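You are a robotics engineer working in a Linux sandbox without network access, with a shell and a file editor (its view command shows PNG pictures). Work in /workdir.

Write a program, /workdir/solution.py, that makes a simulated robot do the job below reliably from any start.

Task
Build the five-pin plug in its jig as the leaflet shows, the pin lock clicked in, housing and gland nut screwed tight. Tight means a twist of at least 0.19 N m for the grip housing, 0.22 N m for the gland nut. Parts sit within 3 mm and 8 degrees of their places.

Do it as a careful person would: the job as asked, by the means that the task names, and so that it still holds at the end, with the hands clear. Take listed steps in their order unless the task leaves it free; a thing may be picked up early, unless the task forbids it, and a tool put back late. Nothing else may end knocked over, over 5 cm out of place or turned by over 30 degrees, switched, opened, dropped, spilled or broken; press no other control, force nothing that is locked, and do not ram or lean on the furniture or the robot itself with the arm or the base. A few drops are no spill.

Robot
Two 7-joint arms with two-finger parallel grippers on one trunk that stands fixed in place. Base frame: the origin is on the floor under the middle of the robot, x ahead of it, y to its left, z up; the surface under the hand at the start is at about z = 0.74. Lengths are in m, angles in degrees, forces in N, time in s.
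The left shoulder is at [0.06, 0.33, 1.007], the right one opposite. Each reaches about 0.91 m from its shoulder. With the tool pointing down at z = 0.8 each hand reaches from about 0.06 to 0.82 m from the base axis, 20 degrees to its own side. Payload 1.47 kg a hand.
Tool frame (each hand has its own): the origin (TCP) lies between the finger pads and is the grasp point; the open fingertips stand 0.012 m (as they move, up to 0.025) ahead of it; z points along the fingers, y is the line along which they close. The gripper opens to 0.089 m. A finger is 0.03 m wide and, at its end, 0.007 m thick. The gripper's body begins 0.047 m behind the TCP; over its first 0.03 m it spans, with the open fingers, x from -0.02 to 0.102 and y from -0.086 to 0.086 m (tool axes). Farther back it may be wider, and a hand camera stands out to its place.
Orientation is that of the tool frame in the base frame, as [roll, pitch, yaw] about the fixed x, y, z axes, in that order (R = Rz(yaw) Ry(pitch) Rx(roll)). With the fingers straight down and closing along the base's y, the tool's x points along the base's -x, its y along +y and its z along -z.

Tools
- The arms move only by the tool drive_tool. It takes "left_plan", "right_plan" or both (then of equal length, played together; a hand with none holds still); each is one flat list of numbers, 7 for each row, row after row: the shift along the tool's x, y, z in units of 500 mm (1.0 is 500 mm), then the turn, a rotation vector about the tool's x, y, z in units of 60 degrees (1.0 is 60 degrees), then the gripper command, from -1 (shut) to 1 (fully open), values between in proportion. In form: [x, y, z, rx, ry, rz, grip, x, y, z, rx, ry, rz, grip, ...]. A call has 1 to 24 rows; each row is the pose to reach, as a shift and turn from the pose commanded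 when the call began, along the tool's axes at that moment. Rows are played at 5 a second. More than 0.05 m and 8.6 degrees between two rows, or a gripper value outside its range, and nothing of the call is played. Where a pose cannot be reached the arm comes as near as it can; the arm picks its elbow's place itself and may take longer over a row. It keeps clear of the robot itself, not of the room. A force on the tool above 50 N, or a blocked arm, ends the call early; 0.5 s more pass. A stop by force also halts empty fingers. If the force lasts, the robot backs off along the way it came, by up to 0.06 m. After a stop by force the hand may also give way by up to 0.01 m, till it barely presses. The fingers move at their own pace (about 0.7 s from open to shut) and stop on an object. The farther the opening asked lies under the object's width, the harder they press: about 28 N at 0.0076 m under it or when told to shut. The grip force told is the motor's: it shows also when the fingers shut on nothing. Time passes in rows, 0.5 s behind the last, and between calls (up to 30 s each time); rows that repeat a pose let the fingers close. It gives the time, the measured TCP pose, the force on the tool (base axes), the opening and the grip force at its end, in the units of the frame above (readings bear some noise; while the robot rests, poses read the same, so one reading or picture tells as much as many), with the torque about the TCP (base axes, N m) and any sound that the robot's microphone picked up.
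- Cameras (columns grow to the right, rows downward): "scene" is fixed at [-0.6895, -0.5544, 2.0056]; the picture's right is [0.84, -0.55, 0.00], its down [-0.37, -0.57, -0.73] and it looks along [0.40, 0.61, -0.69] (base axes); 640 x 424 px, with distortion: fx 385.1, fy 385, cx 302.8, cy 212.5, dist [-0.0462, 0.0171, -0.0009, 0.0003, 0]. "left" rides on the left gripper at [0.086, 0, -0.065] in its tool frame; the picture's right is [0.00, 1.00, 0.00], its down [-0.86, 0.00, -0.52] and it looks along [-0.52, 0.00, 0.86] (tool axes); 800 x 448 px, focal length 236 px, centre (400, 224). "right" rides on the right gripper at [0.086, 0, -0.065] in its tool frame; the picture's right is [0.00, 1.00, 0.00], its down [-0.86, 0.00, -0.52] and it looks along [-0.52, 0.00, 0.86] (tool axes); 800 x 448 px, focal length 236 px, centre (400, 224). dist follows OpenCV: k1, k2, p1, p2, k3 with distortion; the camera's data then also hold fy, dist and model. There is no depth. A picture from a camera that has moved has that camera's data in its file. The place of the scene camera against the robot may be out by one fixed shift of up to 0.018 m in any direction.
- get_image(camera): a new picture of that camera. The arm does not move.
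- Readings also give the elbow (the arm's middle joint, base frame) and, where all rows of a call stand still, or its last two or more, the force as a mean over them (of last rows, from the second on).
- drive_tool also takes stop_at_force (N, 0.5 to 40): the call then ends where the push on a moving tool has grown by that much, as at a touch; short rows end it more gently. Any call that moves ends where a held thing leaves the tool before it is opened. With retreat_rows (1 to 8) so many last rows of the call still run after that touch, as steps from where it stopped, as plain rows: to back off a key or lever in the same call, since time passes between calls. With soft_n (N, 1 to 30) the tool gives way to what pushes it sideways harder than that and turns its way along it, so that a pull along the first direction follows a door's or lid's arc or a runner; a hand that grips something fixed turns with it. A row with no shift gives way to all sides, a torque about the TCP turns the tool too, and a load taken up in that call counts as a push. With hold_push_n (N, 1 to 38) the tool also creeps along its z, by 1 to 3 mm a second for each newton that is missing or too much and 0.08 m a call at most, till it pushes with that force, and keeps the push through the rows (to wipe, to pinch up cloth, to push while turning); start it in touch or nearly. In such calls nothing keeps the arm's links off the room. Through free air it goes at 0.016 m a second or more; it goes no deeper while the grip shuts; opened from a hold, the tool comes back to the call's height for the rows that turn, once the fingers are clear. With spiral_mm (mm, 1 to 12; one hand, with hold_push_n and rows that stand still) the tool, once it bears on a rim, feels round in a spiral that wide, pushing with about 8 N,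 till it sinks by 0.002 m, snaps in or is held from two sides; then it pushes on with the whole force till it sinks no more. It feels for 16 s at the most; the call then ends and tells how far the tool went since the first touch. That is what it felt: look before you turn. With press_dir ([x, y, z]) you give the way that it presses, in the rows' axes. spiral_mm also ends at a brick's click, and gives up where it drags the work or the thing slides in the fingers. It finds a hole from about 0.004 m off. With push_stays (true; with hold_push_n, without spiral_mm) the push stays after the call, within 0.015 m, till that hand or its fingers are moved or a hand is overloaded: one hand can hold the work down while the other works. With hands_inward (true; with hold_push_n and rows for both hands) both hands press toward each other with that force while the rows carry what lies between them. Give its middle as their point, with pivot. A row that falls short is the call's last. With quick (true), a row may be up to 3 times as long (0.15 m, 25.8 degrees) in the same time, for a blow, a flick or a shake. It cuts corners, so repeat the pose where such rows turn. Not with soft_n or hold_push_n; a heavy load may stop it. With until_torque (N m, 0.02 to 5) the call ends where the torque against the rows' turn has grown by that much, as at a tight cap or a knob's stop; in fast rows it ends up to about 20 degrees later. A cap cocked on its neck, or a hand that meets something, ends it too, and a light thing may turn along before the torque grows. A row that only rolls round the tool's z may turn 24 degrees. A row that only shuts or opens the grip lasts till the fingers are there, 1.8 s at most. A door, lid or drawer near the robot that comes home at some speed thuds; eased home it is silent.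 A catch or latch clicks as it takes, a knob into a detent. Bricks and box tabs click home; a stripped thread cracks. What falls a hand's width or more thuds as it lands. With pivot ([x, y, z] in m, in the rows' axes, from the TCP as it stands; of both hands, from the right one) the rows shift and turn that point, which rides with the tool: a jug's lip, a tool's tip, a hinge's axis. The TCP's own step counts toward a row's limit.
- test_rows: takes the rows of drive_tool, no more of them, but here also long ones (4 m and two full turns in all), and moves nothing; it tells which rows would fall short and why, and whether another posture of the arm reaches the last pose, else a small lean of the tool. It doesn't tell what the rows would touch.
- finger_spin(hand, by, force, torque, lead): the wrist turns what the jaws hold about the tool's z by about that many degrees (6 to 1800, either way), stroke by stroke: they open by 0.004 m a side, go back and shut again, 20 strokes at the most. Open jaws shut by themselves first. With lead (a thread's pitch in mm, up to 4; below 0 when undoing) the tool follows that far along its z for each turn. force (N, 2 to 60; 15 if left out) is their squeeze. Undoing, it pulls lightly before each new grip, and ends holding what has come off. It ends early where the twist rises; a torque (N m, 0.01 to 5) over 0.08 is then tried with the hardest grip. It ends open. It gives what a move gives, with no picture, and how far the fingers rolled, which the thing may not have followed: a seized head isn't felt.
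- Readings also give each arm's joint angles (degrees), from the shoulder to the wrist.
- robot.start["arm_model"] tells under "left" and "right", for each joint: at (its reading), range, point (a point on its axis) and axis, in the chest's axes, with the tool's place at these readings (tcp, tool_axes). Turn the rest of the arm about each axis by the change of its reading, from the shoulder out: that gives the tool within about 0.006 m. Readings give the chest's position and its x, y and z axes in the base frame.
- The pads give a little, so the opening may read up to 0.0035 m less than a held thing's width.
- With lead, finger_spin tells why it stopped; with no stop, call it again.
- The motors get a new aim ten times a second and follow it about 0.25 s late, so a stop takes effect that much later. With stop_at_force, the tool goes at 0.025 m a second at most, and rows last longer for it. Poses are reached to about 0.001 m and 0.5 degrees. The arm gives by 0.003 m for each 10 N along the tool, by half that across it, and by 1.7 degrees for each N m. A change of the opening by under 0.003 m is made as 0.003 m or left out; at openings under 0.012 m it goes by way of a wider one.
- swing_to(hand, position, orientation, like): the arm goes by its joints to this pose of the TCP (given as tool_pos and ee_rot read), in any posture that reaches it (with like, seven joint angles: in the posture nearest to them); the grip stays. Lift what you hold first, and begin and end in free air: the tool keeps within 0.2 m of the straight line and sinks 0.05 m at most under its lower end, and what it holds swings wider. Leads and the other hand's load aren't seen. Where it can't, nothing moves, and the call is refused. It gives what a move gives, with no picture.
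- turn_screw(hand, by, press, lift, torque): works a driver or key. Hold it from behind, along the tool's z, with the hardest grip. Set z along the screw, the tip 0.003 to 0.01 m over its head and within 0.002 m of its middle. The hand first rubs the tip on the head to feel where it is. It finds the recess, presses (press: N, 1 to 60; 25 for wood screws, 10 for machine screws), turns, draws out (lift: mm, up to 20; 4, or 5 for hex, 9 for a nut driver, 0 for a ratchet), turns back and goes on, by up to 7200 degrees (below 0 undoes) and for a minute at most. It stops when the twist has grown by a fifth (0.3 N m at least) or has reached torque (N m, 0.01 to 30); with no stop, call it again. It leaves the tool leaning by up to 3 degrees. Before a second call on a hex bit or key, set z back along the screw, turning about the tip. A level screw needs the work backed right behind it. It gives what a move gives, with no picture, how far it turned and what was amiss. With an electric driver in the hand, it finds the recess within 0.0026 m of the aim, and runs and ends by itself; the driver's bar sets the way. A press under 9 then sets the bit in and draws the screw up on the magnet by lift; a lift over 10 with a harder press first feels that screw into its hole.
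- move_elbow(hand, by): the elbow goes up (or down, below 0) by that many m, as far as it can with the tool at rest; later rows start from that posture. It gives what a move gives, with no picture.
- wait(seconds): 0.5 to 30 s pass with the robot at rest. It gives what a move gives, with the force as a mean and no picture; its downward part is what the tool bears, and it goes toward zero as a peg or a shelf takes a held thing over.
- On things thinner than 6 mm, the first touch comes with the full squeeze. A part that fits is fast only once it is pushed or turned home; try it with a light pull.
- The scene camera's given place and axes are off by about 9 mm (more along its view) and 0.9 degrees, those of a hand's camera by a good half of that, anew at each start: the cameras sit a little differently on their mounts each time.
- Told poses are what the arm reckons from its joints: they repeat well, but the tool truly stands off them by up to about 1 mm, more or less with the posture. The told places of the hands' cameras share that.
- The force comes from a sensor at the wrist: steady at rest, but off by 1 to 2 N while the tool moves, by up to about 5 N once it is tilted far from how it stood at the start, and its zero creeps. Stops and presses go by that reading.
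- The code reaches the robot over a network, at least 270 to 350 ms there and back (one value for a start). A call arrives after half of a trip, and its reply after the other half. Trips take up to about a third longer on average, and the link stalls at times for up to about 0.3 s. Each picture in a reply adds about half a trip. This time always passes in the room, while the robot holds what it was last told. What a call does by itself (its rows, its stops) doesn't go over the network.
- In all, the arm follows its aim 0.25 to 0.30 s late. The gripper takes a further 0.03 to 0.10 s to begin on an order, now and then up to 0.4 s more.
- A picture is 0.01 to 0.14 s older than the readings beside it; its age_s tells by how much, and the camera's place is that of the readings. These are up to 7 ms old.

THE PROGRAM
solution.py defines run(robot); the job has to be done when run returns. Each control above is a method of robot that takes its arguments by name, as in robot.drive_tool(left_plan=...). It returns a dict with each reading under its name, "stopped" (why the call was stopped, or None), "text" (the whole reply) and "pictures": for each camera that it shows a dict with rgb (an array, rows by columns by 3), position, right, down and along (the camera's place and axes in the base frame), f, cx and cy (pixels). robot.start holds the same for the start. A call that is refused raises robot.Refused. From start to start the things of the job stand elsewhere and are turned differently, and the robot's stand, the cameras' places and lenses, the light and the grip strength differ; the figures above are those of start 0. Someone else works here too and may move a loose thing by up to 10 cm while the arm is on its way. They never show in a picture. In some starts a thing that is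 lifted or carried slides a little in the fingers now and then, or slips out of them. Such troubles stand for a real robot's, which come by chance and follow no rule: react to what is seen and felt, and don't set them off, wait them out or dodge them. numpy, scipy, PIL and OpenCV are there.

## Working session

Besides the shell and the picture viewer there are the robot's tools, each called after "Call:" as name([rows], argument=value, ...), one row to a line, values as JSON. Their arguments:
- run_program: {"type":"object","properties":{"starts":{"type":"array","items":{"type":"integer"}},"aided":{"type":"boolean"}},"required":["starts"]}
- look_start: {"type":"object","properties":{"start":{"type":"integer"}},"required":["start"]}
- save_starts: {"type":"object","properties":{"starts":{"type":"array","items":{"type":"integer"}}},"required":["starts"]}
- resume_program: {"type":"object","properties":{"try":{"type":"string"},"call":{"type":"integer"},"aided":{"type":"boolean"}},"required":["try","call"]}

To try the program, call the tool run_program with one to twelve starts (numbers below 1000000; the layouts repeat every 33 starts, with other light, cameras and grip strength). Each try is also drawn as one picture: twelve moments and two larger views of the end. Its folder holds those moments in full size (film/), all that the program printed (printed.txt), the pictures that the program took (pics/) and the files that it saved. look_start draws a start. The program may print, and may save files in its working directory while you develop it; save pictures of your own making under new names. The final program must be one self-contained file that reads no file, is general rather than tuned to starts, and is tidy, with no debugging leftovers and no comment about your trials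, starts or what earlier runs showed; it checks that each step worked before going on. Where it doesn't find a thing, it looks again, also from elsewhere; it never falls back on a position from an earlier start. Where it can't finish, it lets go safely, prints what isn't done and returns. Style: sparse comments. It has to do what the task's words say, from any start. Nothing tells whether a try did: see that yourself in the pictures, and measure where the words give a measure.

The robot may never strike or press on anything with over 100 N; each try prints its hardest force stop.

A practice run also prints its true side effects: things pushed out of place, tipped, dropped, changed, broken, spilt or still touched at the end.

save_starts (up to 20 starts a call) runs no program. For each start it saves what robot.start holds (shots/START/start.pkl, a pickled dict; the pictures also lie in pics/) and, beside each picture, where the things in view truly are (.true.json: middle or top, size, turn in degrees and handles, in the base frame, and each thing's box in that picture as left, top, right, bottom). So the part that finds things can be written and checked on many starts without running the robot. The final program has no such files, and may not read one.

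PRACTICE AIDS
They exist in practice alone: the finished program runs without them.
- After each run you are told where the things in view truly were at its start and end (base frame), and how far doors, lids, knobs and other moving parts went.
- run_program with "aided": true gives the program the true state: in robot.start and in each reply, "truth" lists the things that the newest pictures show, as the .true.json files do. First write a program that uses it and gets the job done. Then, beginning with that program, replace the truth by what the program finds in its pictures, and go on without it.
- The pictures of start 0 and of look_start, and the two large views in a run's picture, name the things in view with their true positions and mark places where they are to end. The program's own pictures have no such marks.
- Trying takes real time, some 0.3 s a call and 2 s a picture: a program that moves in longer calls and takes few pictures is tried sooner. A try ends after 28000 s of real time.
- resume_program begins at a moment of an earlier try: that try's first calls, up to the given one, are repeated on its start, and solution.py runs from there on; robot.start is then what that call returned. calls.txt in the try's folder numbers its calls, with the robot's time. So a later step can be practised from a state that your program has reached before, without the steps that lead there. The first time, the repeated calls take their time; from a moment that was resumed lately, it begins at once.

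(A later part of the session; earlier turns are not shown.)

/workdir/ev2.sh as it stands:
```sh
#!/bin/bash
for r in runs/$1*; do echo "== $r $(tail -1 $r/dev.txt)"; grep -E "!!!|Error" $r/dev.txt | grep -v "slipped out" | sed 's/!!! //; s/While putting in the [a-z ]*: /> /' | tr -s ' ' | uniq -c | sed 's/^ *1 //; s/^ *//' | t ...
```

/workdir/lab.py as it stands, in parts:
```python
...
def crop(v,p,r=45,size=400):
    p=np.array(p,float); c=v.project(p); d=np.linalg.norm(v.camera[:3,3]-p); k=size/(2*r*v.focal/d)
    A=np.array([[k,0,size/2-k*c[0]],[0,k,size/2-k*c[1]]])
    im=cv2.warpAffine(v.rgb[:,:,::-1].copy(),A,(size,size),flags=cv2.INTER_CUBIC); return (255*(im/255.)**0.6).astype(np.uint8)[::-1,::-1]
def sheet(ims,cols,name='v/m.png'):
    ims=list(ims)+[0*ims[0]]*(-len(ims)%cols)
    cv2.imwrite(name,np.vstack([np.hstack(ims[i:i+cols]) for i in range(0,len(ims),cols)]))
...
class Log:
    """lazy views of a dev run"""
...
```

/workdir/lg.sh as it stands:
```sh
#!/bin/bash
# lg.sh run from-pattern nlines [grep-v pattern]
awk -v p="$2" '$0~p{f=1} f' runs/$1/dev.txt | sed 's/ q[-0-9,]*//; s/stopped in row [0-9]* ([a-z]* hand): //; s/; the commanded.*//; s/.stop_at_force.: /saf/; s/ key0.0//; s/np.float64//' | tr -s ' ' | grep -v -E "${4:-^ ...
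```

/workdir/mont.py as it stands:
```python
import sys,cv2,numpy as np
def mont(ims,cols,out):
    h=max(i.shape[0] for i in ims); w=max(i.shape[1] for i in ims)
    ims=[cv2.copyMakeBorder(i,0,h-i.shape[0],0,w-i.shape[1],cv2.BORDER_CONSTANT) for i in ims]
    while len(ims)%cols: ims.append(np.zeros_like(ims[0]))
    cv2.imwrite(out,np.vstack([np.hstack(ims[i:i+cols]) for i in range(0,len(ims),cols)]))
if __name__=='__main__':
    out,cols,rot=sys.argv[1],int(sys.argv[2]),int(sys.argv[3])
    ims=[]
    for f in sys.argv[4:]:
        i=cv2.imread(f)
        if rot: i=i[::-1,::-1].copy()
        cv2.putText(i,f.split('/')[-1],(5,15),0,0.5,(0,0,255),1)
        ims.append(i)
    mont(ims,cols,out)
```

Call:
run_program(starts=[19,17,16,18], aided=true)

```text
start 19: the program ran to its end; ended at 4164 s after 2054 calls; force stops 0; side effects: plug seal on the floor; picture: runs/035_start19/film.png
truly, at the start (base frame, m): front shell middle [0.6, 0.139, 0.774], turned -104.0 degrees; brass pin middle [0.7, 0.27, 0.783], turned -90.0 degrees; brass pin middle [0.7, 0.24, 0.783], turned -90.0 degrees; green-banded earth pin middle [0.7, 0.21, 0.785], turned -90.0 degrees; brass pin middle [0.7, 0.18, 0.783], turned -90.0 degrees; brass pin middle [0.7, 0.15, 0.783], turned -90.0 degrees; cord seal middle [0.502, -0.055, 0.75], turned 177.0 degrees; clamp ring middle [0.409, -0.321, 0.747], turned 45.0 degrees; pin lock middle [0.485, -0.253, 0.76], turned -16.0 degrees; grip housing middle [0.666, -0.25, 0.766], turned 166.0 degrees; gland nut middle [0.643, -0.126, 0.756], turned 18.0 degrees; two-way adapter middle [0.568, 0.871, 0.749], turned 10.0 degrees
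truly, at the end (base frame, m): front shell middle [0.635, 0.001, 0.799], turned -86.0 degrees; clamp ring middle [0.406, -0.322, 0.747], turned 45.0 degrees; grip housing middle [0.657, 0.005, 0.864], turned 70.0 degrees; gland nut middle [0.649, -0.131, 0.756], turned 28.0 degrees

start 17: the program ran to its end; ended at 1715 s after 777 calls; force stops 0; side effects: none; picture: runs/035_start17/film.png
truly, at the start (base frame, m): front shell middle [0.535, 0.274, 0.774], turned -95.0 degrees; brass pin middle [0.7, 0.32, 0.783], turned -90.0 degrees; brass pin middle [0.7, 0.29, 0.783], turned -90.0 degrees; green-banded earth pin middle [0.7, 0.26, 0.785], turned -90.0 degrees; brass pin middle [0.7, 0.23, 0.783], turned -90.0 degrees; brass pin middle [0.7, 0.2, 0.783], turned -90.0 degrees; cord seal middle [0.568, -0.073, 0.75], turned 145.0 degrees; clamp ring middle [0.594, -0.305, 0.747], turned 132.0 degrees; pin lock middle [0.465, -0.052, 0.76], turned -152.0 degrees; grip housing middle [0.642, -0.199, 0.766], turned 49.0 degrees; gland nut middle [0.726, 0.028, 0.756], turned 3.0 degrees
truly, at the end (base frame, m): front shell middle [0.628, 0.05, 0.786], turned -89.0 degrees; cord seal middle [0.63, 0.05, 0.908], turned -24.0 degrees; grip housing middle [0.63, 0.05, 0.855], turned -142.0 degrees; gland nut middle [0.63, 0.05, 0.909], turned 33.0 degrees; scrap tray middle [0.64, -0.63, 0.755], turned -90.0 degrees

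start 16: the program ran to its end; ended at 1846 s after 887 calls; force stops 0; side effects: plug nut on the floor; picture: runs/035_start16/film.png
truly, at the start (base frame, m): front shell middle [0.516, 0.105, 0.774], turned 129.0 degrees; brass pin middle [0.7, 0.27, 0.783], turned -90.0 degrees; brass pin middle [0.7, 0.24, 0.783], turned -90.0 degrees; green-banded earth pin middle [0.7, 0.21, 0.785], turned -90.0 degrees; brass pin middle [0.7, 0.18, 0.783], turned -90.0 degrees; brass pin middle [0.7, 0.15, 0.783], turned -90.0 degrees; cord seal middle [0.5, -0.121, 0.75], turned 175.0 degrees; clamp ring middle [0.558, -0.022, 0.747], turned -74.0 degrees; pin lock middle [0.732, -0.041, 0.76], turned 143.0 degrees; grip housing middle [0.598, -0.175, 0.766], turned 120.0 degrees; gland nut middle [0.504, -0.18, 0.756], turned -160.0 degrees
truly, at the end (base frame, m): front shell middle [0.628, 0.0, 0.786], turned -89.0 degrees; cord seal middle [0.63, 0.0, 0.908], turned -115.0 degrees; clamp ring middle [0.63, 0.0, 0.914], turned 106.0 degrees; grip housing middle [0.63, 0.0, 0.855], turned -85.0 degrees; scrap tray middle [0.64, -0.68, 0.755], turned -90.0 degrees

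start 18: the program ran to its end; ended at 1670 s after 866 calls; force stops 0; side effects: none; picture: runs/035_start18/film.png
truly, at the start (base frame, m): front shell middle [0.539, 0.25, 0.774], turned -130.0 degrees; brass pin middle [0.7, 0.37, 0.783], turned -90.0 degrees; brass pin middle [0.7, 0.34, 0.783], turned -90.0 degrees; green-banded earth pin middle [0.7, 0.31, 0.785], turned -90.0 degrees; brass pin middle [0.7, 0.28, 0.783], turned -90.0 degrees; brass pin middle [0.7, 0.25, 0.783], turned -90.0 degrees; cord seal middle [0.466, -0.137, 0.75], turned -51.0 degrees; clamp ring middle [0.528, 0.005, 0.747], turned 70.0 degrees; pin lock middle [0.643, 0.23, 0.76], turned -117.0 degrees; grip housing middle [0.645, -0.074, 0.766], turned -107.0 degrees; gland nut middle [0.551, -0.31, 0.756], turned -162.0 degrees
truly, at the end (base frame, m): front shell middle [0.628, 0.1, 0.786], turned -89.0 degrees; cord seal middle [0.984, -0.317, 0.752], turned -17.0 degrees; clamp ring middle [0.528, 0.005, 0.747], turned 70.0 degrees; grip housing middle [0.63, 0.1, 0.855], turned 141.0 degrees; gland nut middle [0.551, -0.31, 0.756], turned -162.0 degrees; scrap tray middle [0.64, -0.58, 0.755], turned -90.0 degrees
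```

```bash
cd /workdir; ./ev2.sh 035
```

```text
== runs/035_start16 real 822
front shell [-19. 17. 98.];→[-165. 26. 34.] tilt 180 yaw 20.0 #24
pin lock [ 1. -2. 156.];→[ 3. -8. 113.] tilt 0 yaw -103.0 #73
grip housing [ -1. 1. 228.];→[ 0. 0. 123.] tilt 0 yaw -86.0 #87
cord seal [ 0. -0. 216.];→[-124. 179. 12.] tilt 90 yaw -136.0 #93
clamp ring [ 0. -1. 217.];→[-119. 22. 7.] tilt 0 yaw 119.0 #118
gland nut [ 0. -0. 221.];→[-272. 1736. -719.] tilt 90 yaw -145.0 #136;5 > the gland nut was not found;GAVE UP putting in the gland nut;Not done: putting in the gland nut, tightening the gland nut;

== runs/035_start17 real 806
front shell [-0. -1. 98.];→[ -1. -10. 56.] tilt 59 yaw -97.0 #24
earth pin [-16. 1. 196.];→[-20. 29. 68.] tilt 23 yaw -80.0 #37
brass pin [ -5. -13. 189.];→[20. 26. 69.] tilt 20 yaw -77.0 #47
pin lock [ 0. 0. 185.];→[-12. -6. 113.] tilt 0 yaw -94.0 #73
grip housing [ -1. 0. 229.];→[-235. -187. 26.] tilt 99 yaw -91.0 #86
cord seal [ 0. -1. 215.];→[ 94. -163. 12.] tilt 90 yaw 113.0 #109
clamp ring [ 0. 0. 216.];→[-240. 124. 7.] tilt 180 yaw 171.0 #133
gland nut [ 0. -0. 221.];→[202. 384. 21.] tilt 90 yaw 72.0 #151;

== runs/035_start18 real 784
front shell [ 7. 4. 111.];> the left arm does not reach its goal;→[ 2. -8. 57.] tilt 60 yaw -148.0 #24
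brass pin [ -3. -15. 190.];→[60. 99. 5.] tilt 86 yaw -73.0 #42
pin lock [ 1. 0. 155.];→[ 19. 157. 20.] tilt 0 yaw -114.0 #102;> the pin lock does not go in
grip housing [ -0. -0. 198.];→[-214. -40. 26.] tilt 99 yaw -156.0 #131
cord seal [ -1. -0. 245.];→[ 354. -417. 12.] tilt 90 yaw -17.0 #154;5 > the right hand has no place to look from;GAVE UP putting in the cord seal;Not done: putting in the cord seal, putting in the clamp ring, putting in the gland nut, tightening the gland nut;

== runs/035_start19 real 1748
front shell [ 1. -1. 102.];> the left arm does not reach its goal;→[-145. 61. 39.] tilt 12 yaw -128.0 #27;> the left arm does not reach its goal
brass pin [ 11. -8. 191.];→[-38. -91. 5.] tilt 86 yaw -53.0 #46
pin lock [ -0. 1. 154.];→[ -2. -0. 113.] tilt 0 yaw -89.0 #82
grip housing [ 0. 2. 200.];→[-189. -288. 26.] tilt 99 yaw 0.0 #94
cord seal [ 1. 0. 216.];→[ 2. 1. 171.] tilt 23 yaw -175.0 #117;> the cord seal does not go in;2 > the cord seal could not be put in;> the cord seal was not found;> the cord seal could not be put in;GAVE UP putting in the cord seal;Not done: putting in the cord
```

```bash
cd /workdir; ./lg.sh 035_start19 'INJECT cord seal' 400 'colour' | awk '/fit cord seal v3/{l=$0;next} {if(l)print l; l=""; print}' | grep -v "^ \. t.*F\[.*g0\.[0-9] $" | cut -c1-165 | head -70
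```

```text
!!! INJECT cord seal [ 1. 0. 216.]
!!! While putting in the cord seal: the cord seal slipped out of the fingers
 > t1181.7 recover 
 > t1183.2 put_in =========== cord seal
 > t1183.2 on_plug cord seal
!!! LANDED cord seal [ 2. 1. 171.] tilt 23 yaw -175.0 #117
 fit cord seal v2 #118 share 0.26 at [628.6 -0.4 896.8] moved [-0.9 -0.3 -0.2] tilt 0.1 x-179.6 err[-3.4 -0.3 -4. ] truetilt 23
 fit cord seal v2 #118 share 0.36 at [629.7 -1.1 893. ] moved [-0.6 -0.7 -4. ] tilt 4.8 x-179.5 err[-3.1 -0.7 -7.8] truetilt 23
 fit cord seal v2 #118 share 0.25 at [628.5 -1. 901.3] moved [-0.5 -0.8 0.3] tilt 2.7 x178.7 err[-3. -0.8 0.6] truetilt 23
 fit cord seal v2 #118 share 0.31 at [628.5 -0.5 904.3] moved [-0. -0.7 -0.7] tilt 5.5 x179.9 err[-2.6 -0.8 3.5] truetilt 23
 fit cord seal v2 #118 share 0.30 at [628.2 0.2 906.2] moved [ 0.1 -0.1 -2.9] tilt 7.9 x-179.8 err[-2.4 -0.2 5.4] truetilt 23
 fit cord seal v3 #119 share 0.87 at [627.3 -0.1 901.8] moved [-0. 0. 0.] tilt 23.7 x22.4 err[-0.6 0.2 0.2] truetilt 23
 > ONPLUG cord seal True NOT PLACED
 grasp cord seal: ('right', array([ 633.7, 0.4, 932.1, -175.7, 0. , 0. ]), (25.7), array([480., 60., 740.]), 0) 0.8s
 > t1204.2 pick cord seal [627. -0. 902.] tilt 24
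 fit cord seal v1 #120 share 0.86 at [627.5 -0.7 902.1] moved [ 0.1 -0.1 0.3] tilt 23.6 x28.0 err[-0.5 0. 0.5] truetilt 23
 grasp cord seal: ('right', array([ 633.8, 0.4, 932.3, -170. , 0. , 0. ]), (24.8), array([480., 60., 740.]), 0) 0.2s
 fit cord seal v2 #121 share 0.68 at [627.6 -0.7 901.8] moved [ 0. -0.1 -0.3] tilt 23.1 x26.9 err[-0.4 -0.1 0.2] truetilt 23
 fit cord seal v1 #121 share 0.54 at [627.6 -0.7 901.8] moved [ 0. 0. -0.] tilt 23.1 x26.9 err[-0.4 -0.1 0.2] truetilt 23
 . t1222.8 r drive n2 [ 634.1 0.3 932.8 -169.9 -0. 0. ] F[-0.1, 0.5, 3.1] Mz0.04 w21.6 g16.4 
 . t1224.4 r drive n3 [ 633.4 -0.2 961.8 -169.9 0.1 0. ] F[0.3, 0.4, -2.2] Mz0.04 w21.6 g16.8 
 > t1224.4 put_down cord seal
 . t1226.0 r drive n2 [ 572.5 -35.5 962.5 -169.9 -0. 0. ] F[0.3, 0.4, 0.6] Mz0.04 w21.6 g16.7 
 . t1228.3 r drive n7 [ 474.3 61.6 796.5 -199.9 -23.5 0. ] F[0.6, 0.2, 0.8] Mz0.0 w21.3 g16.9 
 > INHAND cord seal slid=False before err[-0.4 -0.1 -0. ] truetilt 2 after err[-1. 0.1 0.3] key0.0 truetilt 2 d[-0.4 -0. -0.5] r-0.3 shares 0.55 0.55
 . t1230.0 r drive n1 [ 475.3 60.5 784.9 -199.8 -23.4 0. ] F[0.8, 0.2, 0.8] Mz0.0 w21.3 g17.1 
 . t1232.2 r drive n8 {saf3} [ 475.2 61.9 771.4 -199.8 -23.4 0. ] F[0.7, 0.1, 0.8] Mz0.01 w21.3 g17.1 TOUCH
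 grasp cord seal: ('right', array([ 480.5, 60. , 775.8, -140. , 0. , 0. ]), (23.5), array([630., -0., 897.]), 0.0) 0.9s
 > t1235.3 pick cord seal [481. 60. 740.] tilt 0
 fit cord seal v1 #123 share 0.92 at [481.1 59.8 739.9] moved [ 0.6 -0.2 -0.1] tilt 0.2 x-4.3 err[ 0.1 -0.2 0.2] truetilt 0
 fit cord seal v1 #123 share 0.95 at [481.1 59.8 739.9] moved [-0.1 0.1 -0.1] tilt 0.2 x0.1 err[ 0.1 -0.2 0.2] truetilt 0
 fit cord seal v1 #123 share 0.95 at [481.1 59.8 739.9] moved [-0.7 0.5 -0.1] tilt 0.2 x0.0 err[ 0.1 -0.2 0.2] truetilt 0
 fit cord seal v1 #123 share 0.37 at [491.1 54.5 752.1] moved [-0. 0.5 0.1] tilt 90.1 x-28.3 err[ 1.1 -0.5 2.1] truetilt 0
 fit cord seal v1 #123 share 0.39 at [490.9 54.5 752. ] moved [0.4 0.1 0. ] tilt 90.1 x-29.0 err[ 1. -0.5 2. ] truetilt 0
 grasp cord seal: ('right', array([ 481.1, 59.8, 775.7, -140. , 0. , 0. ]), (23.5), array([629., -0., 897.]), 0.0) 0.4s
 fit cord seal v2 #124 share 0.91 at [481.1 59.7 740.3] moved [-0. -0.1 0.4] tilt 0.2 x0.2 err[ 0.1 -0.3 0.6] truetilt 0
 fit cord seal v1 #124 share 0.88 at [481.1 59.7 740.4] moved [-0. -0. 0.] tilt 0.2 x0.2 err[ 0.1 -0.3 0.6] truetilt 0
 . t1250.9 r drive n2 [ 481.3 59.9 776.3 -139.9 -0.1 0. ] F[0.3, 0.2, 2.4] Mz0.03 w20.7 g18.8 
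 . t1252.5 r drive n3 [ 480.8 59.3 806.3 -139.9 -0. 0. ] F[0.0, 0.6, 1.0] Mz0.04 w20.7 g18.6 
 > t1252.5 insert cord seal
 . t1254.7 r drive n6 [ 568.4 -35.4 954.5 -150. -0.4 0. ] F[0.4, 0.2, 0.6] Mz0.04 w20.7 g18.4 
 . t1257.0 r drive n3 [ 629.7 -0.6 955.4 -150. -0.5 0. ] F[0.2, 0.3, 0.7] Mz0.03 w20.7 g18.4 
 > INHAND cord seal slid=False before err[-0.3 0.3 0.8] truetilt 1 after err[-0.6 0.1 0.9] key0.0 truetilt 1 d[-0.3 0.1 -0.1] r-0.2 shares 0.47 0.53
 fit grip housing v1 #125 share 0.24 at [630.1 -0.2 801.6] moved [ 0.3 -0.1 0. ] tilt 0.2 x-179.6 err[-22.1 -6.1 -9.9] truetilt 14
 . t1258.6 r drive n1 [ 629.7 -0.5 948.6 -150. -0.5 0. ] F[0.2, 0.4, 0.7] Mz0.04 w20.7 g18.3 
 . t1259.7 r drive n1 [ 629.9 -0.6 946.5 -150. -0.5 0. ] F[0.1, 0.3, 0.9] Mz0.04 w20.7 g18.7 
 . t1260.8 r drive n1 [ 629.8 -0.5 946.7 -150. -0.5 0. ] F[0.1, 0.2, 0.9] Mz0.04 w20.7 g18.2 
 . t1261.9 r drive n1 [ 629.8 -0.5 946.7 -150. -0.5 0. ] F[0.2, 0.4, 0.9] Mz0.03 w20.7 g18.5 
 . t1263.0 r drive n1 [ 629.8 -0.5 946.7 -150. -0.5 0. ] F[0.4, 0.4, 0.6] Mz0.04 w20.7 g18.4 
 . t1265.3 r drive n7 {saf4} [ 629.6 -0.3 934.2 -150. -0.4 0. ] F[-0.4, 0.0, 1.4] Mz0.03 w20.7 g18.7 TOUCH
 . t1266.7 r drive n2 [ 629.5 -0.2 934.3 -150. -0.4 0. ] F[0.1, 0.5, 0.7] Mz0.03 w31.3 g0.1 {'heard': 'thud'} 
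 > t1268.4 on_plug cord seal
 fit cord seal v2 #127 share 0.18 at [629.6 -0.7 896.3] moved [ 0.1 -0.7 -0.7] tilt 0.1 x-179.6 err[201.6 69.3 154.6] key140.5 truetilt 90
 fit cord seal v2 #127 share 0.16 at [628. 1.4 894.4] moved [-1.3 -0.1 -2.7] tilt 8.7 x-179.3 err[200.2 69.8 152.5] key114.5 truetilt 90
 fit cord seal v2 #127 share 0.18 at [629.2 -1.6 901.1] moved [-0.7 -1.4 0.1] tilt 2.6 x-179.6 err[200.8 68.6 159.3] key-9.7 truetilt 90
 fit cord seal v2 #127 share 0.17 at [629.5 -0.8 901.6] moved [-0.4 -0.8 -3.4] tilt 2.4 x-179.6 err[201. 69.2 159.9] key21.6 truetilt 90
 fit cord seal v2 #127 share 0.14 at [629.2 1.1 909.3] moved [0.1 0.8 0.3] tilt 3.1 x-179.6 err[201.6 70.7 167.6] key161.0 truetilt 90
 fit cord seal v3 #128 share 0.58 at [658.8 8.5 895.2] moved [ 0. -0. 0.1] tilt 11.3 x65.5 err[232.7 79.2 153.3] key-141.8 truetilt 90
 > ONPLUG cord seal False NOT PLACED
 > t1283.4 on_plug cord seal
 fit cord seal v2 #130 share 0.20 at [629.7 0.3 895.4] moved [ 0.2 0.3 -1.6] tilt 0.1 x-179.6 err[201.7 70.3 153.7] key-168.1 truetilt 90
 fit cord seal v2 #130 share 0.18 at [627.3 1.2 891.2] moved [-1.9 -0.8 -6. ] tilt 11.4 x-178.8 err[199.6 69.2 149.2] key118.0 truetilt 90
 fit cord seal v2 #130 share 0.21 at [627.5 -2.9 898.4] moved [-1.9 -2.4 -2.6] tilt 3.2 x-179.4 err[199.6 67.6 156.7] key-73.3 truetilt 90
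 fit cord seal v2 #130 share 0.14 at [628.3 -1.6 899.9] moved [-1.3 -1.3 -5.1] tilt 1.4 x-179.6 err[200.2 68.6 158.1] key-54.8 truetilt 90
 fit cord seal v2 #130 share 0.19 at [627.1 -3.6 909.3] moved [-0.9 -2.1 0.1] tilt 11.7 x179.8 err[200.6 67.9 167.4] key-114.2 truetilt 90
 fit cord seal v3 #131 share 0.60 at [658.9 8.4 895.1] moved [0.2 0.1 0.1] tilt 11.1 x53.2 err[232.7 79.1 153.2] key-139.9 truetilt 90
 > ONPLUG cord seal False NOT PLACED
 > t1300.1 survey 
 grasp cord seal: ('left', array([ 427.7, -70. , 775.8, -230. , 0. , 0. ]), (23.5), array([630., -0., 897.]), 0.0) 0.8s
 > t1334.2 pick cord seal [428. -70. 740.] tilt 0
```

```bash
cd /workdir; python - <<'EOF'
from lab import *
V=Log('035_start19')
for i in range(112,127):
    print(i,V.E[i]['state']['time'],[(t['name'][:5],np.round(np.array(t['centre'])*1e3).tolist(),t['tilt']) for t in V.E[i]['truth'] if t['name'] in('grip housing','front shell')])
EOF
./lg.sh 035_start19 't1204.2 pick' 44 'colour|fit |grasp' | cut -c1-150
```

```text
112 1062.2 [('front', [628.0, 0.0, 786.0], 0), ('grip ', [630.0, 0.0, 863.0], 0)]
113 1140.9 [('front', [628.0, 0.0, 786.0], 0), ('grip ', [630.0, 0.0, 855.0], 0)]
114 1146.1 [('front', [628.0, 0.0, 786.0], 0), ('grip ', [630.0, 0.0, 855.0], 0)]
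115 1162.4 [('front', [628.0, 0.0, 786.0], 0), ('grip ', [630.0, 0.0, 855.0], 0)]
116 1168.0 [('front', [628.0, 0.0, 786.0], 0), ('grip ', [630.0, 0.0, 855.0], 0)]
117 1193.9 [('front', [628.0, 0.0, 786.0], 0), ('grip ', [630.0, 0.0, 855.0], 0)]
118 1199.3 [('front', [628.0, 0.0, 786.0], 0), ('grip ', [630.0, 0.0, 855.0], 0)]
119 1204.2 [('front', [628.0, 0.0, 786.0], 0), ('grip ', [630.0, 0.0, 855.0], 0)]
120 1211.3 [('front', [628.0, 0.0, 786.0], 0), ('grip ', [630.0, 0.0, 855.0], 0)]
121 1216.1 [('front', [628.0, 0.0, 786.0], 0), ('grip ', [630.0, 0.0, 855.0], 0)]
122 1228.3 [('front', [634.0, 1.0, 798.0], 14), ('grip ', [652.0, 6.0, 864.0], 14)]
123 1239.5 [('front', [634.0, 1.0, 798.0], 14), ('grip ', [652.0, 6.0, 864.0], 14)]
124 1245.0 [('front', [634.0, 1.0, 798.0], 14), ('grip ', [652.0, 6.0, 864.0], 14)]
125 1257.0 [('front', [634.0, 1.0, 798.0], 14), ('grip ', [652.0, 6.0, 864.0], 14)]
126 1273.2 [('front', [634.0, 2.0, 798.0], 14), ('grip ', [651.0, 6.0, 864.0], 14)]
 > t1204.2 pick cord seal [627. -0. 902.] tilt 24
 . t1209.0 r drive n2 [ 622.5 -3.8 987.3 -149.9 0.1 0. ] F[0.4, 0.4, 0.7] Mz0.04 w60.4 g0.0 
 . t1211.3 r drive n6 [ 628.8 -7.2 1012.7 -109.9 -0.2 0. ] F[0.2, 0.2, 0.8] Mz0.03 w60.4 g0.1 
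 . t1213.5 r drive n2 [ 628.8 -7.3 1012.8 -110.1 -0.1 0. ] F[0.2, 0.4, 0.7] Mz0.03 w38.4 g0.0 
 . t1216.1 r drive n8 [ 633.6 0.2 977.9 -170. 0.1 0. ] F[0.1, 0.2, 0.9] Mz0.04 w38.4 g0.1 
 . t1217.7 r drive n1 [ 633.6 0.3 977.8 -169.9 0.1 0. ] F[0.2, 0.4, 1.0] Mz0.04 w38.4 g0.1 
 . t1220.6 r drive n10 {saf6} [ 634.2 -0.2 932.3 -169.9 0.1 0. ] F[0.3, 0.3, 0.9] Mz0.04 w38.4 g0.1 
 . t1222.8 r drive n2 [ 634.1 0.3 932.8 -169.9 -0. 0. ] F[-0.1, 0.5, 3.1] Mz0.04 w21.6 g16.4 
 . t1224.4 r drive n3 [ 633.4 -0.2 961.8 -169.9 0.1 0. ] F[0.3, 0.4, -2.2] Mz0.04 w21.6 g16.8 
 > t1224.4 put_down cord seal
 . t1226.0 r drive n2 [ 572.5 -35.5 962.5 -169.9 -0. 0. ] F[0.3, 0.4, 0.6] Mz0.04 w21.6 g16.7 
 . t1228.3 r drive n7 [ 474.3 61.6 796.5 -199.9 -23.5 0. ] F[0.6, 0.2, 0.8] Mz0.0 w21.3 g16.9 
 > INHAND cord seal slid=False before err[-0.4 -0.1 -0. ] truetilt 2 after err[-1. 0.1 0.3] key0.0 truetilt 2 d[-0.4 -0. -0.5] r-0.3 shares 0.55 0.55
 . t1230.0 r drive n1 [ 475.3 60.5 784.9 -199.8 -23.4 0. ] F[0.8, 0.2, 0.8] Mz0.0 w21.3 g17.1 
 . t1232.2 r drive n8 {saf3} [ 475.2 61.9 771.4 -199.8 -23.4 0. ] F[0.7, 0.1, 0.8] Mz0.01 w21.3 g17.1 TOUCH
 . t1233.8 r drive n2 [ 475.3 61.8 771.4 -199.8 -23.4 0. ] F[0.7, 0.0, 1.1] Mz0.01 w33.7 g0.1 
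 . t1235.3 r drive n3 [ 458. 67.1 812.7 -199.8 -23.4 0. ] F[0.9, 0.0, 0.8] Mz0.01 w33.7 g0.1 
 > t1235.3 pick cord seal [481. 60. 740.] tilt 0
 . t1237.6 r drive n2 [ 458.1 67.6 812.7 -199.8 -23.4 0. ] F[0.6, -0.1, 0.9] Mz0.01 w60.4 g0.0 
 . t1239.5 r drive n4 [ 473.7 63.8 851.9 -209.8 -0. 0. ] F[0.0, 0.2, 0.8] Mz0.03 w60.4 g0.0 
 . t1242.1 r drive n2 [ 473.6 63.8 851.7 -209.8 -0.1 0. ] F[0.3, 0.2, 1.0] Mz0.04 w38.4 g0.1 
 . t1245.0 r drive n10 [ 480.6 59.3 820.4 -139.8 -0.1 0. ] F[0.1, 0.5, 1.0] Mz0.04 w38.4 g0.1 
 . t1246.7 r drive n1 [ 480.8 59.1 820.4 -139.9 -0.1 0. ] F[0.2, 0.3, 0.8] Mz0.04 w38.4 g0.0 
 . t1249.4 r drive n9 {saf6} [ 481.1 60. 775.8 -139.9 -0. 0. ] F[0.4, 0.4, 1.0] Mz0.04 w38.4 g0.2 
 . t1250.9 r drive n2 [ 481.3 59.9 776.3 -139.9 -0.1 0. ] F[0.3, 0.2, 2.4] Mz0.03 w20.7 g18.8 
 . t1252.5 r drive n3 [ 480.8 59.3 806.3 -139.9 -0. 0. ] F[0.0, 0.6, 1.0] Mz0.04 w20.7 g18.6 
 > t1252.5 insert cord seal
 . t1254.7 r drive n6 [ 568.4 -35.4 954.5 -150. -0.4 0. ] F[0.4, 0.2, 0.6] Mz0.04 w20.7 g18.4 
 . t1257.0 r drive n3 [ 629.7 -0.6 955.4 -150. -0.5 0. ] F[0.2, 0.3, 0.7] Mz0.03 w20.7 g18.4 
 > INHAND cord seal slid=False before err[-0.3 0.3 0.8] truetilt 1 after err[-0.6 0.1 0.9] key0.0 truetilt 1 d[-0.3 0.1 -0.1] r-0.2 shares 0.47 0.53
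 . t1258.6 r drive n1 [ 629.7 -0.5 948.6 -150. -0.5 0. ] F[0.2, 0.4, 0.7] Mz0.04 w20.7 g18.3 
 . t1259.7 r drive n1 [ 629.9 -0.6 946.5 -150. -0.5 0. ] F[0.1, 0.3, 0.9] Mz0.04 w20.7 g18.7 
 . t1260.8 r drive n1 [ 629.8 -0.5 946.7 -150. -0.5 0. ] F[0.1, 0.2, 0.9] Mz0.04 w20.7 g18.2 
 . t1261.9 r drive n1 [ 629.8 -0.5 946.7 -150. -0.5 0. ] F[0.2, 0.4, 0.9] Mz0.03 w20.7 g18.5 
 . t1263.0 r drive n1 [ 629.8 -0.5 946.7 -150. -0.5 0. ] F[0.4, 0.4, 0.6] Mz0.04 w20.7 g18.4 
 . t1265.3 r drive n7 {saf4} [ 629.6 -0.3 934.2 -150. -0.4 0. ] F[-0.4, 0.0, 1.4] Mz0.03 w20.7 g18.7 TOUCH
 . t1266.7 r drive n2 [ 629.5 -0.2 934.3 -150. -0.4 0. ] F[0.1, 0.5, 0.7] Mz0.03 w31.3 g0.1 {'heard': 'thud'} 
 . t1268.4 r drive n3 [ 629.1 -0.5 973.8 -150. -0.4 0. ] F[0.2, 0.2, 1.0] Mz0.02 w31.3 g0.1 
 > t1268.4 on_plug cord seal
 . t1270.1 r drive n2 [ 628.9 -0.3 974.7 -149.9 -0.4 0. ] F[0.3, 0.3, 0.7] Mz0.03 w70.0 g0.0 
 . t1273.2 r drive n10 [ 623.1 4.6 987.4 -220. -0.1 0. ] F[0.4, 0.2, 0.7] Mz0.03 w70.0 g0.1 
 . t1278.5 r drive n19 [630.1 -8.1 987.6 -80. 0. 0. ] F[0.1, 0.3, 0.8] Mz0.03 w70.0 g0.2 
 . t1280.4 r drive n2 [630.3 -8.3 987.7 -80.2 -0. 0. ] F[0.0, 0.2, 0.8] Mz0.03 w70.0 g0.1 
 . t1283.4 r drive n10 [ 621.8 -3.7 987.1 -150.1 0.2 0. ] F[0.1, -0.1, 1.2] Mz0.03 w70.0 g0.1 
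```

```bash
cd /workdir; for r in 035_start18 035_start19; do grep -B4 "does not reach" runs/$r/dev.txt | sed 's/stopped in row [0-9]* ([a-z]* hand): //' | tr -s ' ' | cut -c1-170; done; ./lg.sh 035_start18 'LANDED pin lock' 200 'colour' | awk '/ pick pin lock/{f=1} f' | grep -v "^ \. t.*g0\.[0-9] $" | grep -E "INHAND|TOUCH|!!!|grasp|v2|insert|fit front" | cut -c1-170 | head -24
```

```text
!!! INJECT front shell [ 7. 4. 111.]
 . t130.1 l drive n1 [ 636.8 103.2 854.7 -150.1 -0.5 0. ] F[8.6, 10.4, 30.2] Mz-0.28 w58.1 g8.8 q-6,41,37,85,-27,62,67 
 . t131.7 l drive n1 [ 626.3 88.4 817.3 -150.2 0.2 2.7] F[13.3, -2.9, 9.5] Mz-0.01 w58.4 g7.8 q-6,42,37,91,-28,54,69 
 . t132.8 l drive n1 [ 622. 97.2 830. -150.5 1. 0. ] F[2.4, -4.6, 3.9] Mz0.11 w57.0 g6.7 q-7,42,38,89,-28,59,68 
!!! While putting in the front shell: the left arm does not reach its goal
 . t148.1 l drive n1 [ 632. -2.6 844.5 -174. -0.8 0. ] F[-1.3, 0.4, 14.1] Mz0.05 w57.6 g16.2 q8,51,36,71,-30,67,51 
 . t149.1 l drive n1 [ 632.3 -2.6 844.5 -173.8 -0.7 0. ] F[-2.2, -0.6, 22.2] Mz0.06 w57.6 g16.0 q8,51,36,71,-30,67,51 
 . t150.4 l drive n1 [ 631.6 -2.7 843.9 -173.7 -0.7 0. ] F[-3.2, -1.7, 29.6] Mz0.05 w57.1 g16.2 q7,50,36,72,-30,67,51 
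 . t151.7 l drive n1 [ 630.7 -1.9 843.1 -173.9 -0.6 0. ] F[-5.5, -2.0, 35.7] Mz0.01 w58.8 g18.0 q7,50,36,72,-30,66,51 
!!! While putting in the front shell: the left arm does not reach its goal
--
 . t159.1 l drive n1 [ 484.8 57. 814.6 -210. -1.1 0. ] F[4.4, -2.3, 10.8] Mz-0.04 w57.6 g15.4 q-16,29,52,119,-32,45,25 
 . t160.2 l drive n1 [ 485.8 56. 813.4 -210.3 -1.1 0. ] F[8.6, -6.6, 19.5] Mz-0.07 w57.1 g14.8 q-16,29,51,119,-32,45,25 
 . t161.8 l drive n1 [ 484.2 56.9 813.2 -210.1 -1.5 0. ] F[12.1, -10.0, 28.5] Mz-0.04 w57.1 g16.8 q-16,28,51,120,-32,44,25 
 . t162.9 l drive n1 [ 484.4 56.6 812.8 -210. -0.8 0. ] F[16.0, -13.0, 36.0] Mz-0.1 w57.1 g15.9 q-15,29,51,119,-32,46,25 
!!! While putting in the front shell: the left arm does not reach its goal
 grasp pin lock: ('left', array([ 649.3, 257. , 788.8, -180. , 0. , 0. ]), (19.8), array([630., 100., 814.]), 0.0) 2.3s
 fit pin lock v2 #114 share 0.84 at [649.1 256.2 739.1] moved [-0.2 -0.8 -1.2] tilt 0.1 x155.4 err[ 0.1 -0.8 -1.4] key-0.6 truetilt 0
 > t838.6 insert pin lock
 > INHAND pin lock slid=False before err[ 0.2 -0.2 -1.1] key-0.3 truetilt 0 after err[-0.1 -0.3 -0.3] key-0.3 truetilt 0 d[-0.3 -0. -0.8] r-0.1 shares 0.81 0.82
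 fit front shell v1 #115 share 0.64 at [630.5 99.9 752.8] moved [ 0.3 -0.3 0.1] tilt 0.2 x-180.0 err[ 0.6 -0.1 0.8] key-1.0 truetilt 0
 . t846.3 l drive n11 {saf4} [ 630.8 99.6 880.5 -155.8 -0.1 0. ] F[-0.4, -0.5, -0.3] Mz0.03 w12.3 g26.2 TOUCH
 . t850.2 l drive n11 {saf4} [ 630. 99.3 879.5 -155.8 -0.1 0. ] F[-0.6, -0.4, -0.5] Mz0.01 w12.3 g25.9 TOUCH
 . t854.0 l drive n11 {saf4} [ 631.5 99.6 881. -155.8 -0.1 0. ] F[-1.0, -0.3, 0.0] Mz0.02 w12.3 g26.3 TOUCH
 . t857.9 l drive n11 {saf4} [ 632. 98.6 881.4 -155.8 -0.1 0. ] F[-0.6, -0.3, 0.2] Mz0.02 w12.3 g25.8 TOUCH
 . t862.7 l drive n11 {saf4} [ 630.7 100.2 880.5 -155.8 -0.1 0. ] F[-0.8, -0.2, -0.3] Mz0.01 w12.3 g25.7 TOUCH
 > INHAND pin lock slid=False before err[ 0.1 -0.5 0.1] key-0.3 truetilt 0 after err[ 0.1 -0.6 0.1] key-0.4 truetilt 0 d[-0. 0. -0.] r-0.0 shares 0.79 0.80
 fit front shell v1 #116 share 0.63 at [630.4 99.9 752.8] moved [ 0.3 -0.3 0.1] tilt 0.2 x-180.0 err[ 0.5 -0.2 0.8] key-1.0 truetilt 0
 . t869.5 l drive n11 {saf4} [ 630.3 99.4 880.2 -155.3 -0.4 0. ] F[-0.8, -0.3, -0.3] Mz0.01 w12.3 g25.7 TOUCH
 . t874.3 l drive n11 {saf4} [ 629.3 99.3 879.6 -153.6 -0.4 0. ] F[-0.5, -0.4, 0.0] Mz0.02 w12.3 g25.7 TOUCH
 . t877.9 l drive n11 {saf4} [ 631.6 99.3 881.5 -157.4 -0.4 0. ] F[-0.3, -0.2, 0.3] Mz0.01 w12.3 g25.9 TOUCH
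 . t881.7 l drive n11 {saf4} [ 630.1 100. 880.2 -155.4 -0.3 0. ] F[-0.5, -0.3, 0.0] Mz0.02 w12.3 g26.1 TOUCH
 . t885.6 l drive n11 {saf4} [ 630.1 98.7 879.6 -153.6 -0.3 0. ] F[-0.8, -0.1, -0.1] Mz0.01 w12.3 g25.9 TOUCH
 . t889.4 l drive n11 {saf4} [ 632.1 100.4 881.6 -157.4 -0.4 0. ] F[-0.6, -0.1, -0.1] Mz0.01 w12.3 g25.8 TOUCH
 . t893.0 l drive n11 {saf4} [ 629.4 100.3 880.5 -155.6 -0.3 0. ] F[-0.3, -0.4, 0.0] Mz0.02 w12.3 g25.8 TOUCH
 . t896.7 l drive n11 {saf4} [ 632. 98.6 881.4 -153.3 -0.3 0. ] F[-0.8, -0.2, 0.4] Mz0.02 w12.3 g25.9 TOUCH
 > INHAND pin lock slid=False before err[-0.5 -0.8 -0.3] key0.1 truetilt 0 after err[-0.5 -0.8 -0.3] key0.1 truetilt 0 d[-0.1 -0. 0. ] r-0.1 shares 0.85 0.83
 fit front shell v1 #117 share 0.63 at [630.4 99.8 752.8] moved [ 0.2 -0.5 0.1] tilt 0.2 x-180.0 err[ 0.5 -0.3 0.8] key-1.0 truetilt 0
 . t903.4 l drive n11 {saf4} [ 631.1 99.7 880.4 -155.3 -0.3 0. ] F[-0.9, -0.2, 0.1] Mz0.01 w12.3 g26.4 TOUCH
 . t907.1 l drive n11 {saf4} [ 630.9 101.5 881.5 -157.6 -0.3 0. ] F[-0.5, 0.1, 0.3] Mz0.02 w12.3 g25.1 TOUCH
```

```bash
cd /workdir; python - <<'EOF'
from lab import *
V=Log('035_start18')
for i in list(range(70,76))+[114,115,116,117]+list(range(119,128)):
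    T=[t for t in V.E[i]['truth'] if 'pin' in t['name'] and 'lock' not in t['name'] or 'shell' in t['name']]
    print(i,V.E[i]['tag'],[(np.round(np.array(t['centre'])*1e3-[630,100,0]).astype(int).tolist(),t['tilt']) for t in T if abs(t['centre'][1]-0.1)<0.03])
EOF
./lg.sh 035_start18 'does not go in' 200 'colour' | awk '/ insert pin lock/{f=1} f' | grep -E "INHAND|TOUCH|!!!|insert|fit front" | cut -c1-170 | head -8
```

```text
70 survey [([-2, 0, 786], 0), ([-15, 0, 794], 0)]
71 survey [([-2, 0, 786], 0), ([-15, 0, 794], 0)]
72 survey [([-2, 0, 786], 0), ([-15, 0, 794], 0)]
73 survey [([-2, 0, 786], 0), ([-15, 0, 794], 0)]
74 survey [([-2, 0, 786], 0), ([-15, 0, 794], 0)]
75 survey [([-2, 0, 786], 0), ([-15, 0, 794], 0)]
114 pick [([-2, 0, 786], 0), ([-5, 14, 797], 0), ([13, 9, 797], 0), ([-15, 0, 795], 0), ([13, -9, 797], 0), ([-4, -15, 797], 0)]
115 insert [([-2, 0, 786], 0), ([-5, 14, 797], 0), ([13, 9, 797], 0), ([-15, 0, 795], 0), ([13, -9, 797], 0), ([-4, -15, 797], 0)]
116 insert [([-2, 0, 786], 0), ([-4, 14, 797], 0), ([13, 9, 797], 0), ([-15, 0, 795], 0), ([13, -9, 797], 0), ([-4, -15, 797], 0)]
117 insert [([-2, 0, 786], 0), ([-4, 14, 797], 0), ([13, 9, 797], 0), ([-15, 0, 795], 0), ([13, -9, 797], 0), ([-4, -15, 797], 0)]
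119 pick [([-2, 0, 786], 0), ([-4, 14, 797], 0), ([13, 9, 797], 0), ([-15, 0, 795], 0), ([13, -9, 797], 0), ([-4, -15, 797], 0)]
120 pick [([-2, 0, 786], 0), ([-4, 14, 797], 0), ([13, 9, 797], 0), ([-15, 0, 795], 0), ([13, -9, 797], 0), ([-4, -15, 797], 0)]
121 insert [([-2, 0, 786], 0), ([-4, 14, 797], 0), ([13, 9, 797], 0), ([-15, 0, 795], 0), ([13, -9, 797], 0), ([-4, -15, 797], 0)]
122 insert [([-2, 0, 786], 0), ([-4, 14, 797], 0), ([13, 9, 797], 0), ([-14, 0, 795], 0), ([13, -9, 797], 0), ([-4, -15, 797], 0)]
123 on_plug [([-2, 0, 786], 0), ([-5, 14, 797], 0), ([12, 9, 797], 0), ([-15, 0, 795], 0), ([13, -9, 797], 0), ([-4, -15, 797], 0)]
124 on_plug [([-2, 0, 786], 0), ([-5, 14, 797], 0), ([12, 9, 797], 0), ([-15, 0, 795], 0), ([13, -9, 797], 0), ([-4, -15, 797], 0)]
125 on_plug [([-2, 0, 786], 0), ([-5, 14, 797], 0), ([12, 9, 797], 0), ([-15, 0, 795], 0), ([13, -9, 797], 0), ([-4, -15, 797], 0)]
126 pick [([-2, 0, 786], 0), ([-4, 14, 797], 0), ([12, 9, 797], 0), ([-15, -1, 795], 0), ([13, -9, 797], 0), ([-4, -15, 797], 0)]
127 pick [([-2, 0, 786], 0), ([-4, 14, 797], 0), ([12, 9, 797], 0), ([-15, -1, 795], 0), ([13, -9, 797], 0), ([-4, -15, 797], 0)]
 > t964.7 insert pin lock
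 > INHAND pin lock slid=False before err[-0.1 -0.1 -0.3] key-0.0 truetilt 0 after err[-0.2 -0. 0.2] truetilt 0 d[-0.2 -0.1 -0.5] r0.0 shares 0.82 0.82
 fit front shell v1 #121 share 0.77 at [630.4 99.4 752.8] moved [ 0.2 -0.8 0. ] tilt 0.2 x-180.0 err[ 0.5 -0.6 0.8] key-1.0 truetilt 0
 . t971.9 l drive n11 {saf4} [ 631.5 99.4 880.6 -195.5 0.1 0. ] F[-0.5, 0.1, 0.2] Mz0.01 w12.3 g24.0 TOUCH
 . t975.8 l drive n11 {saf4} [ 631. 99.4 879.9 -195.5 0.1 0. ] F[-0.2, 0.2, -0.3] Mz0.01 w12.3 g24.3 TOUCH
 . t979.5 l drive n11 {saf4} [ 632.8 99.2 881.6 -195.5 0.1 0. ] F[-0.5, -0.1, 0.0] Mz0.02 w12.3 g24.1 TOUCH
 . t983.4 l drive n11 {saf4} [ 631.1 98.4 880.2 -195.5 0.1 0. ] F[-0.6, -0.1, 0.4] Mz0.02 w12.3 g24.5 TOUCH
 . t987.2 l drive n11 {saf4} [ 632. 99.7 880.6 -195.5 0.1 0. ] F[-0.6, 0.0, 0.2] Mz0.02 w12.3 g23.5 TOUCH
```

```bash
cd /workdir; ./lg.sh 035_start18 't964.7 insert pin lock' 90 'colour|fit pin lock v3' | grep -E "INHAND|TOUCH|!!!|>|fit |grasp" | cut -c1-160 | tail -n +9 | head -30; python - <<'EOF'
from lab import *
V=Log('035_start18')
sheet([crop(V[i],[630,100,835],45,330) for i in (113,115,117,121,123,124)],3)
EOF
```

```text
 > INHAND pin lock slid=False before err[ 0. -0.5 0.3] truetilt 0 after err[-0. -0.6 0.3] key0.1 truetilt 0 d[-0. 0.1 -0. ] r0.0 shares 0.78 0.85
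 fit front shell v1 #122 share 0.76 at [630.5 99.7 752.8] moved [ 0.3 -0.6 0. ] tilt 0.2 x-180.0 err[ 0.6 -0.4 0.8] key-1.0 truetilt 0
 . t993.6 l drive n11 {saf4} [ 631.8 99. 880.5 -195.5 0.1 0. ] F[-0.7, 0.2, 0.1] Mz0.02 w12.3 g24.2 TOUCH
 . t997.5 l drive n11 {saf4} [ 631.4 99.3 880.1 -193.7 0.1 0. ] F[-0.7, -0.1, 0.4] Mz0.02 w12.3 g24.0 TOUCH
 . t1001.3 l drive n11 {saf4} [ 632.4 98.6 881.5 -197.5 0.1 0. ] F[-0.5, 0.2, -0.2] Mz0.03 w12.3 g23.7 TOUCH
 . t1005.2 l drive n11 {saf4} [ 631.4 100.1 880.6 -195.8 0.1 0. ] F[-0.4, -0.3, 0.0] Mz0.02 w12.3 g24.2 TOUCH
 . t1010.5 l drive n11 {saf4} [ 630.5 98.9 862.3 -193.7 0.1 0. ] F[-0.6, 0.3, 0.6] Mz0.01 w12.3 g24.1 TOUCH
 > t1013.8 on_plug pin lock
 fit pin lock v2 #124 share 0.51 at [630.3 99.8 814.4] moved [-0.1 -0.5 0.4] tilt 0.4 x-179.5 err[ 0.3 0.7 -0.1] key-0.5 truetilt 0
 fit pin lock v2 #124 share 0.48 at [630.1 100.2 814.2] moved [-0.2 -0.6 0.2] tilt 1.6 x-179.6 err[ 0.2 0.6 -0.3] key-0.6 truetilt 0
 fit pin lock v2 #124 share 0.51 at [630.6 100.6 815.3] moved [ 0.2 -0.2 -2.7] tilt 1.8 x-179.9 err[0.5 1. 0.8] key-0.9 truetilt 0
 fit pin lock v2 #124 share 0.52 at [630.4 100.2 819.1] moved [ 0.9 0.9 -3. ] tilt 3.7 x-176.4 err[1.3 2.1 4.5] key2.6 truetilt 0
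 fit pin lock v2 #124 share 0.46 at [631.1 101. 822.6] moved [ 1.1 1.5 -3.4] tilt 2.2 x-179.0 err[1.4 2.7 8.1] truetilt 0
 fit pin lock v2 #124 share 0.47 at [631.7 101.3 825.8] moved [ 0.2 0.4 -4.3] tilt 4.0 x176.0 err[ 0.6 1.6 11.2] key-5.0 truetilt 0
 fit pin lock v2 #124 share 0.42 at [631.5 101.4 831.5] moved [-0. 0.2 -2.6] tilt 4.4 x180.0 err[ 0.4 1.4 16.9] key-1.0 truetilt 0
 > ONPLUG pin lock True placed
 > t1028.5 click_lock 
 . t1037.5 l drive n10 {saf3} [ 630.8 100.1 877.4 -202.1 -0.1 0. ] F[-0.2, -0.1, 0.7] Mz0.01 w0.0 g21.9 TOUCH
 > t1044.1 put_in =========== grip housing
 grasp grip housing: ('right', array([ 637.1, -89.9, 770.7, -108. , -45. , 0. ]), (11.8), array([480., 120., 740.]), 0) 0.7s
 > t1044.1 pick grip housing [659. -23. 775.] tilt 99
 fit grip housing v1 #126 share 0.66 at [659.9 -23.9 776. ] moved [ 2. -1.2 0.7] tilt 99.6 x73.0 err[-0.2 0.6 1.3] truetilt 99
 fit grip housing v1 #126 share 0.66 at [660. -23.9 776.1] moved [1.5 0.8 0.7] tilt 99.6 x73.0 err[-0.2 0.6 1.3] truetilt 99
 fit grip housing v1 #126 share 0.67 at [659.9 -23.9 776. ] moved [ 3.4 -1.3 0.7] tilt 99.6 x72.9 err[-0.2 0.6 1.3] truetilt 99
 grasp grip housing: ('right', array([ 639.4, -91.2, 771.4, -107. , -45. , 0. ]), (11.7), array([480., 120., 740.]), 0) 0.4s
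 fit grip housing v2 #127 share 0.59 at [659.6 -24.4 775.9] moved [-0.4 -0.4 -0.5] tilt 99.9 x72.7 err[-0.6 0.2 0.8] key-0.1 truetilt 99
 fit grip housing v1 #127 share 0.64 at [659.6 -24.4 775.9] moved [-0. -0. 0.] tilt 99.9 x72.7 err[-0.6 0.2 0.8] key-0.1 truetilt 99
 > t1071.6 put_down grip housing
 > INHAND grip housing slid=False before err[-0.9 1.1 -0.1] truetilt 1 after err[-1.2 1. -0.1] key0.0 truetilt 1 d[ 0. -0.2 -0. ] r-0.1 shares 0.48 0.50
 . t1081.2 r drive n8 {saf3} [475.7 125.5 810.9 -50. 55.1 0. ] F[0.1, -0.5, -0.3] Mz0.08 w49.3 g25.1 TOUCH
```

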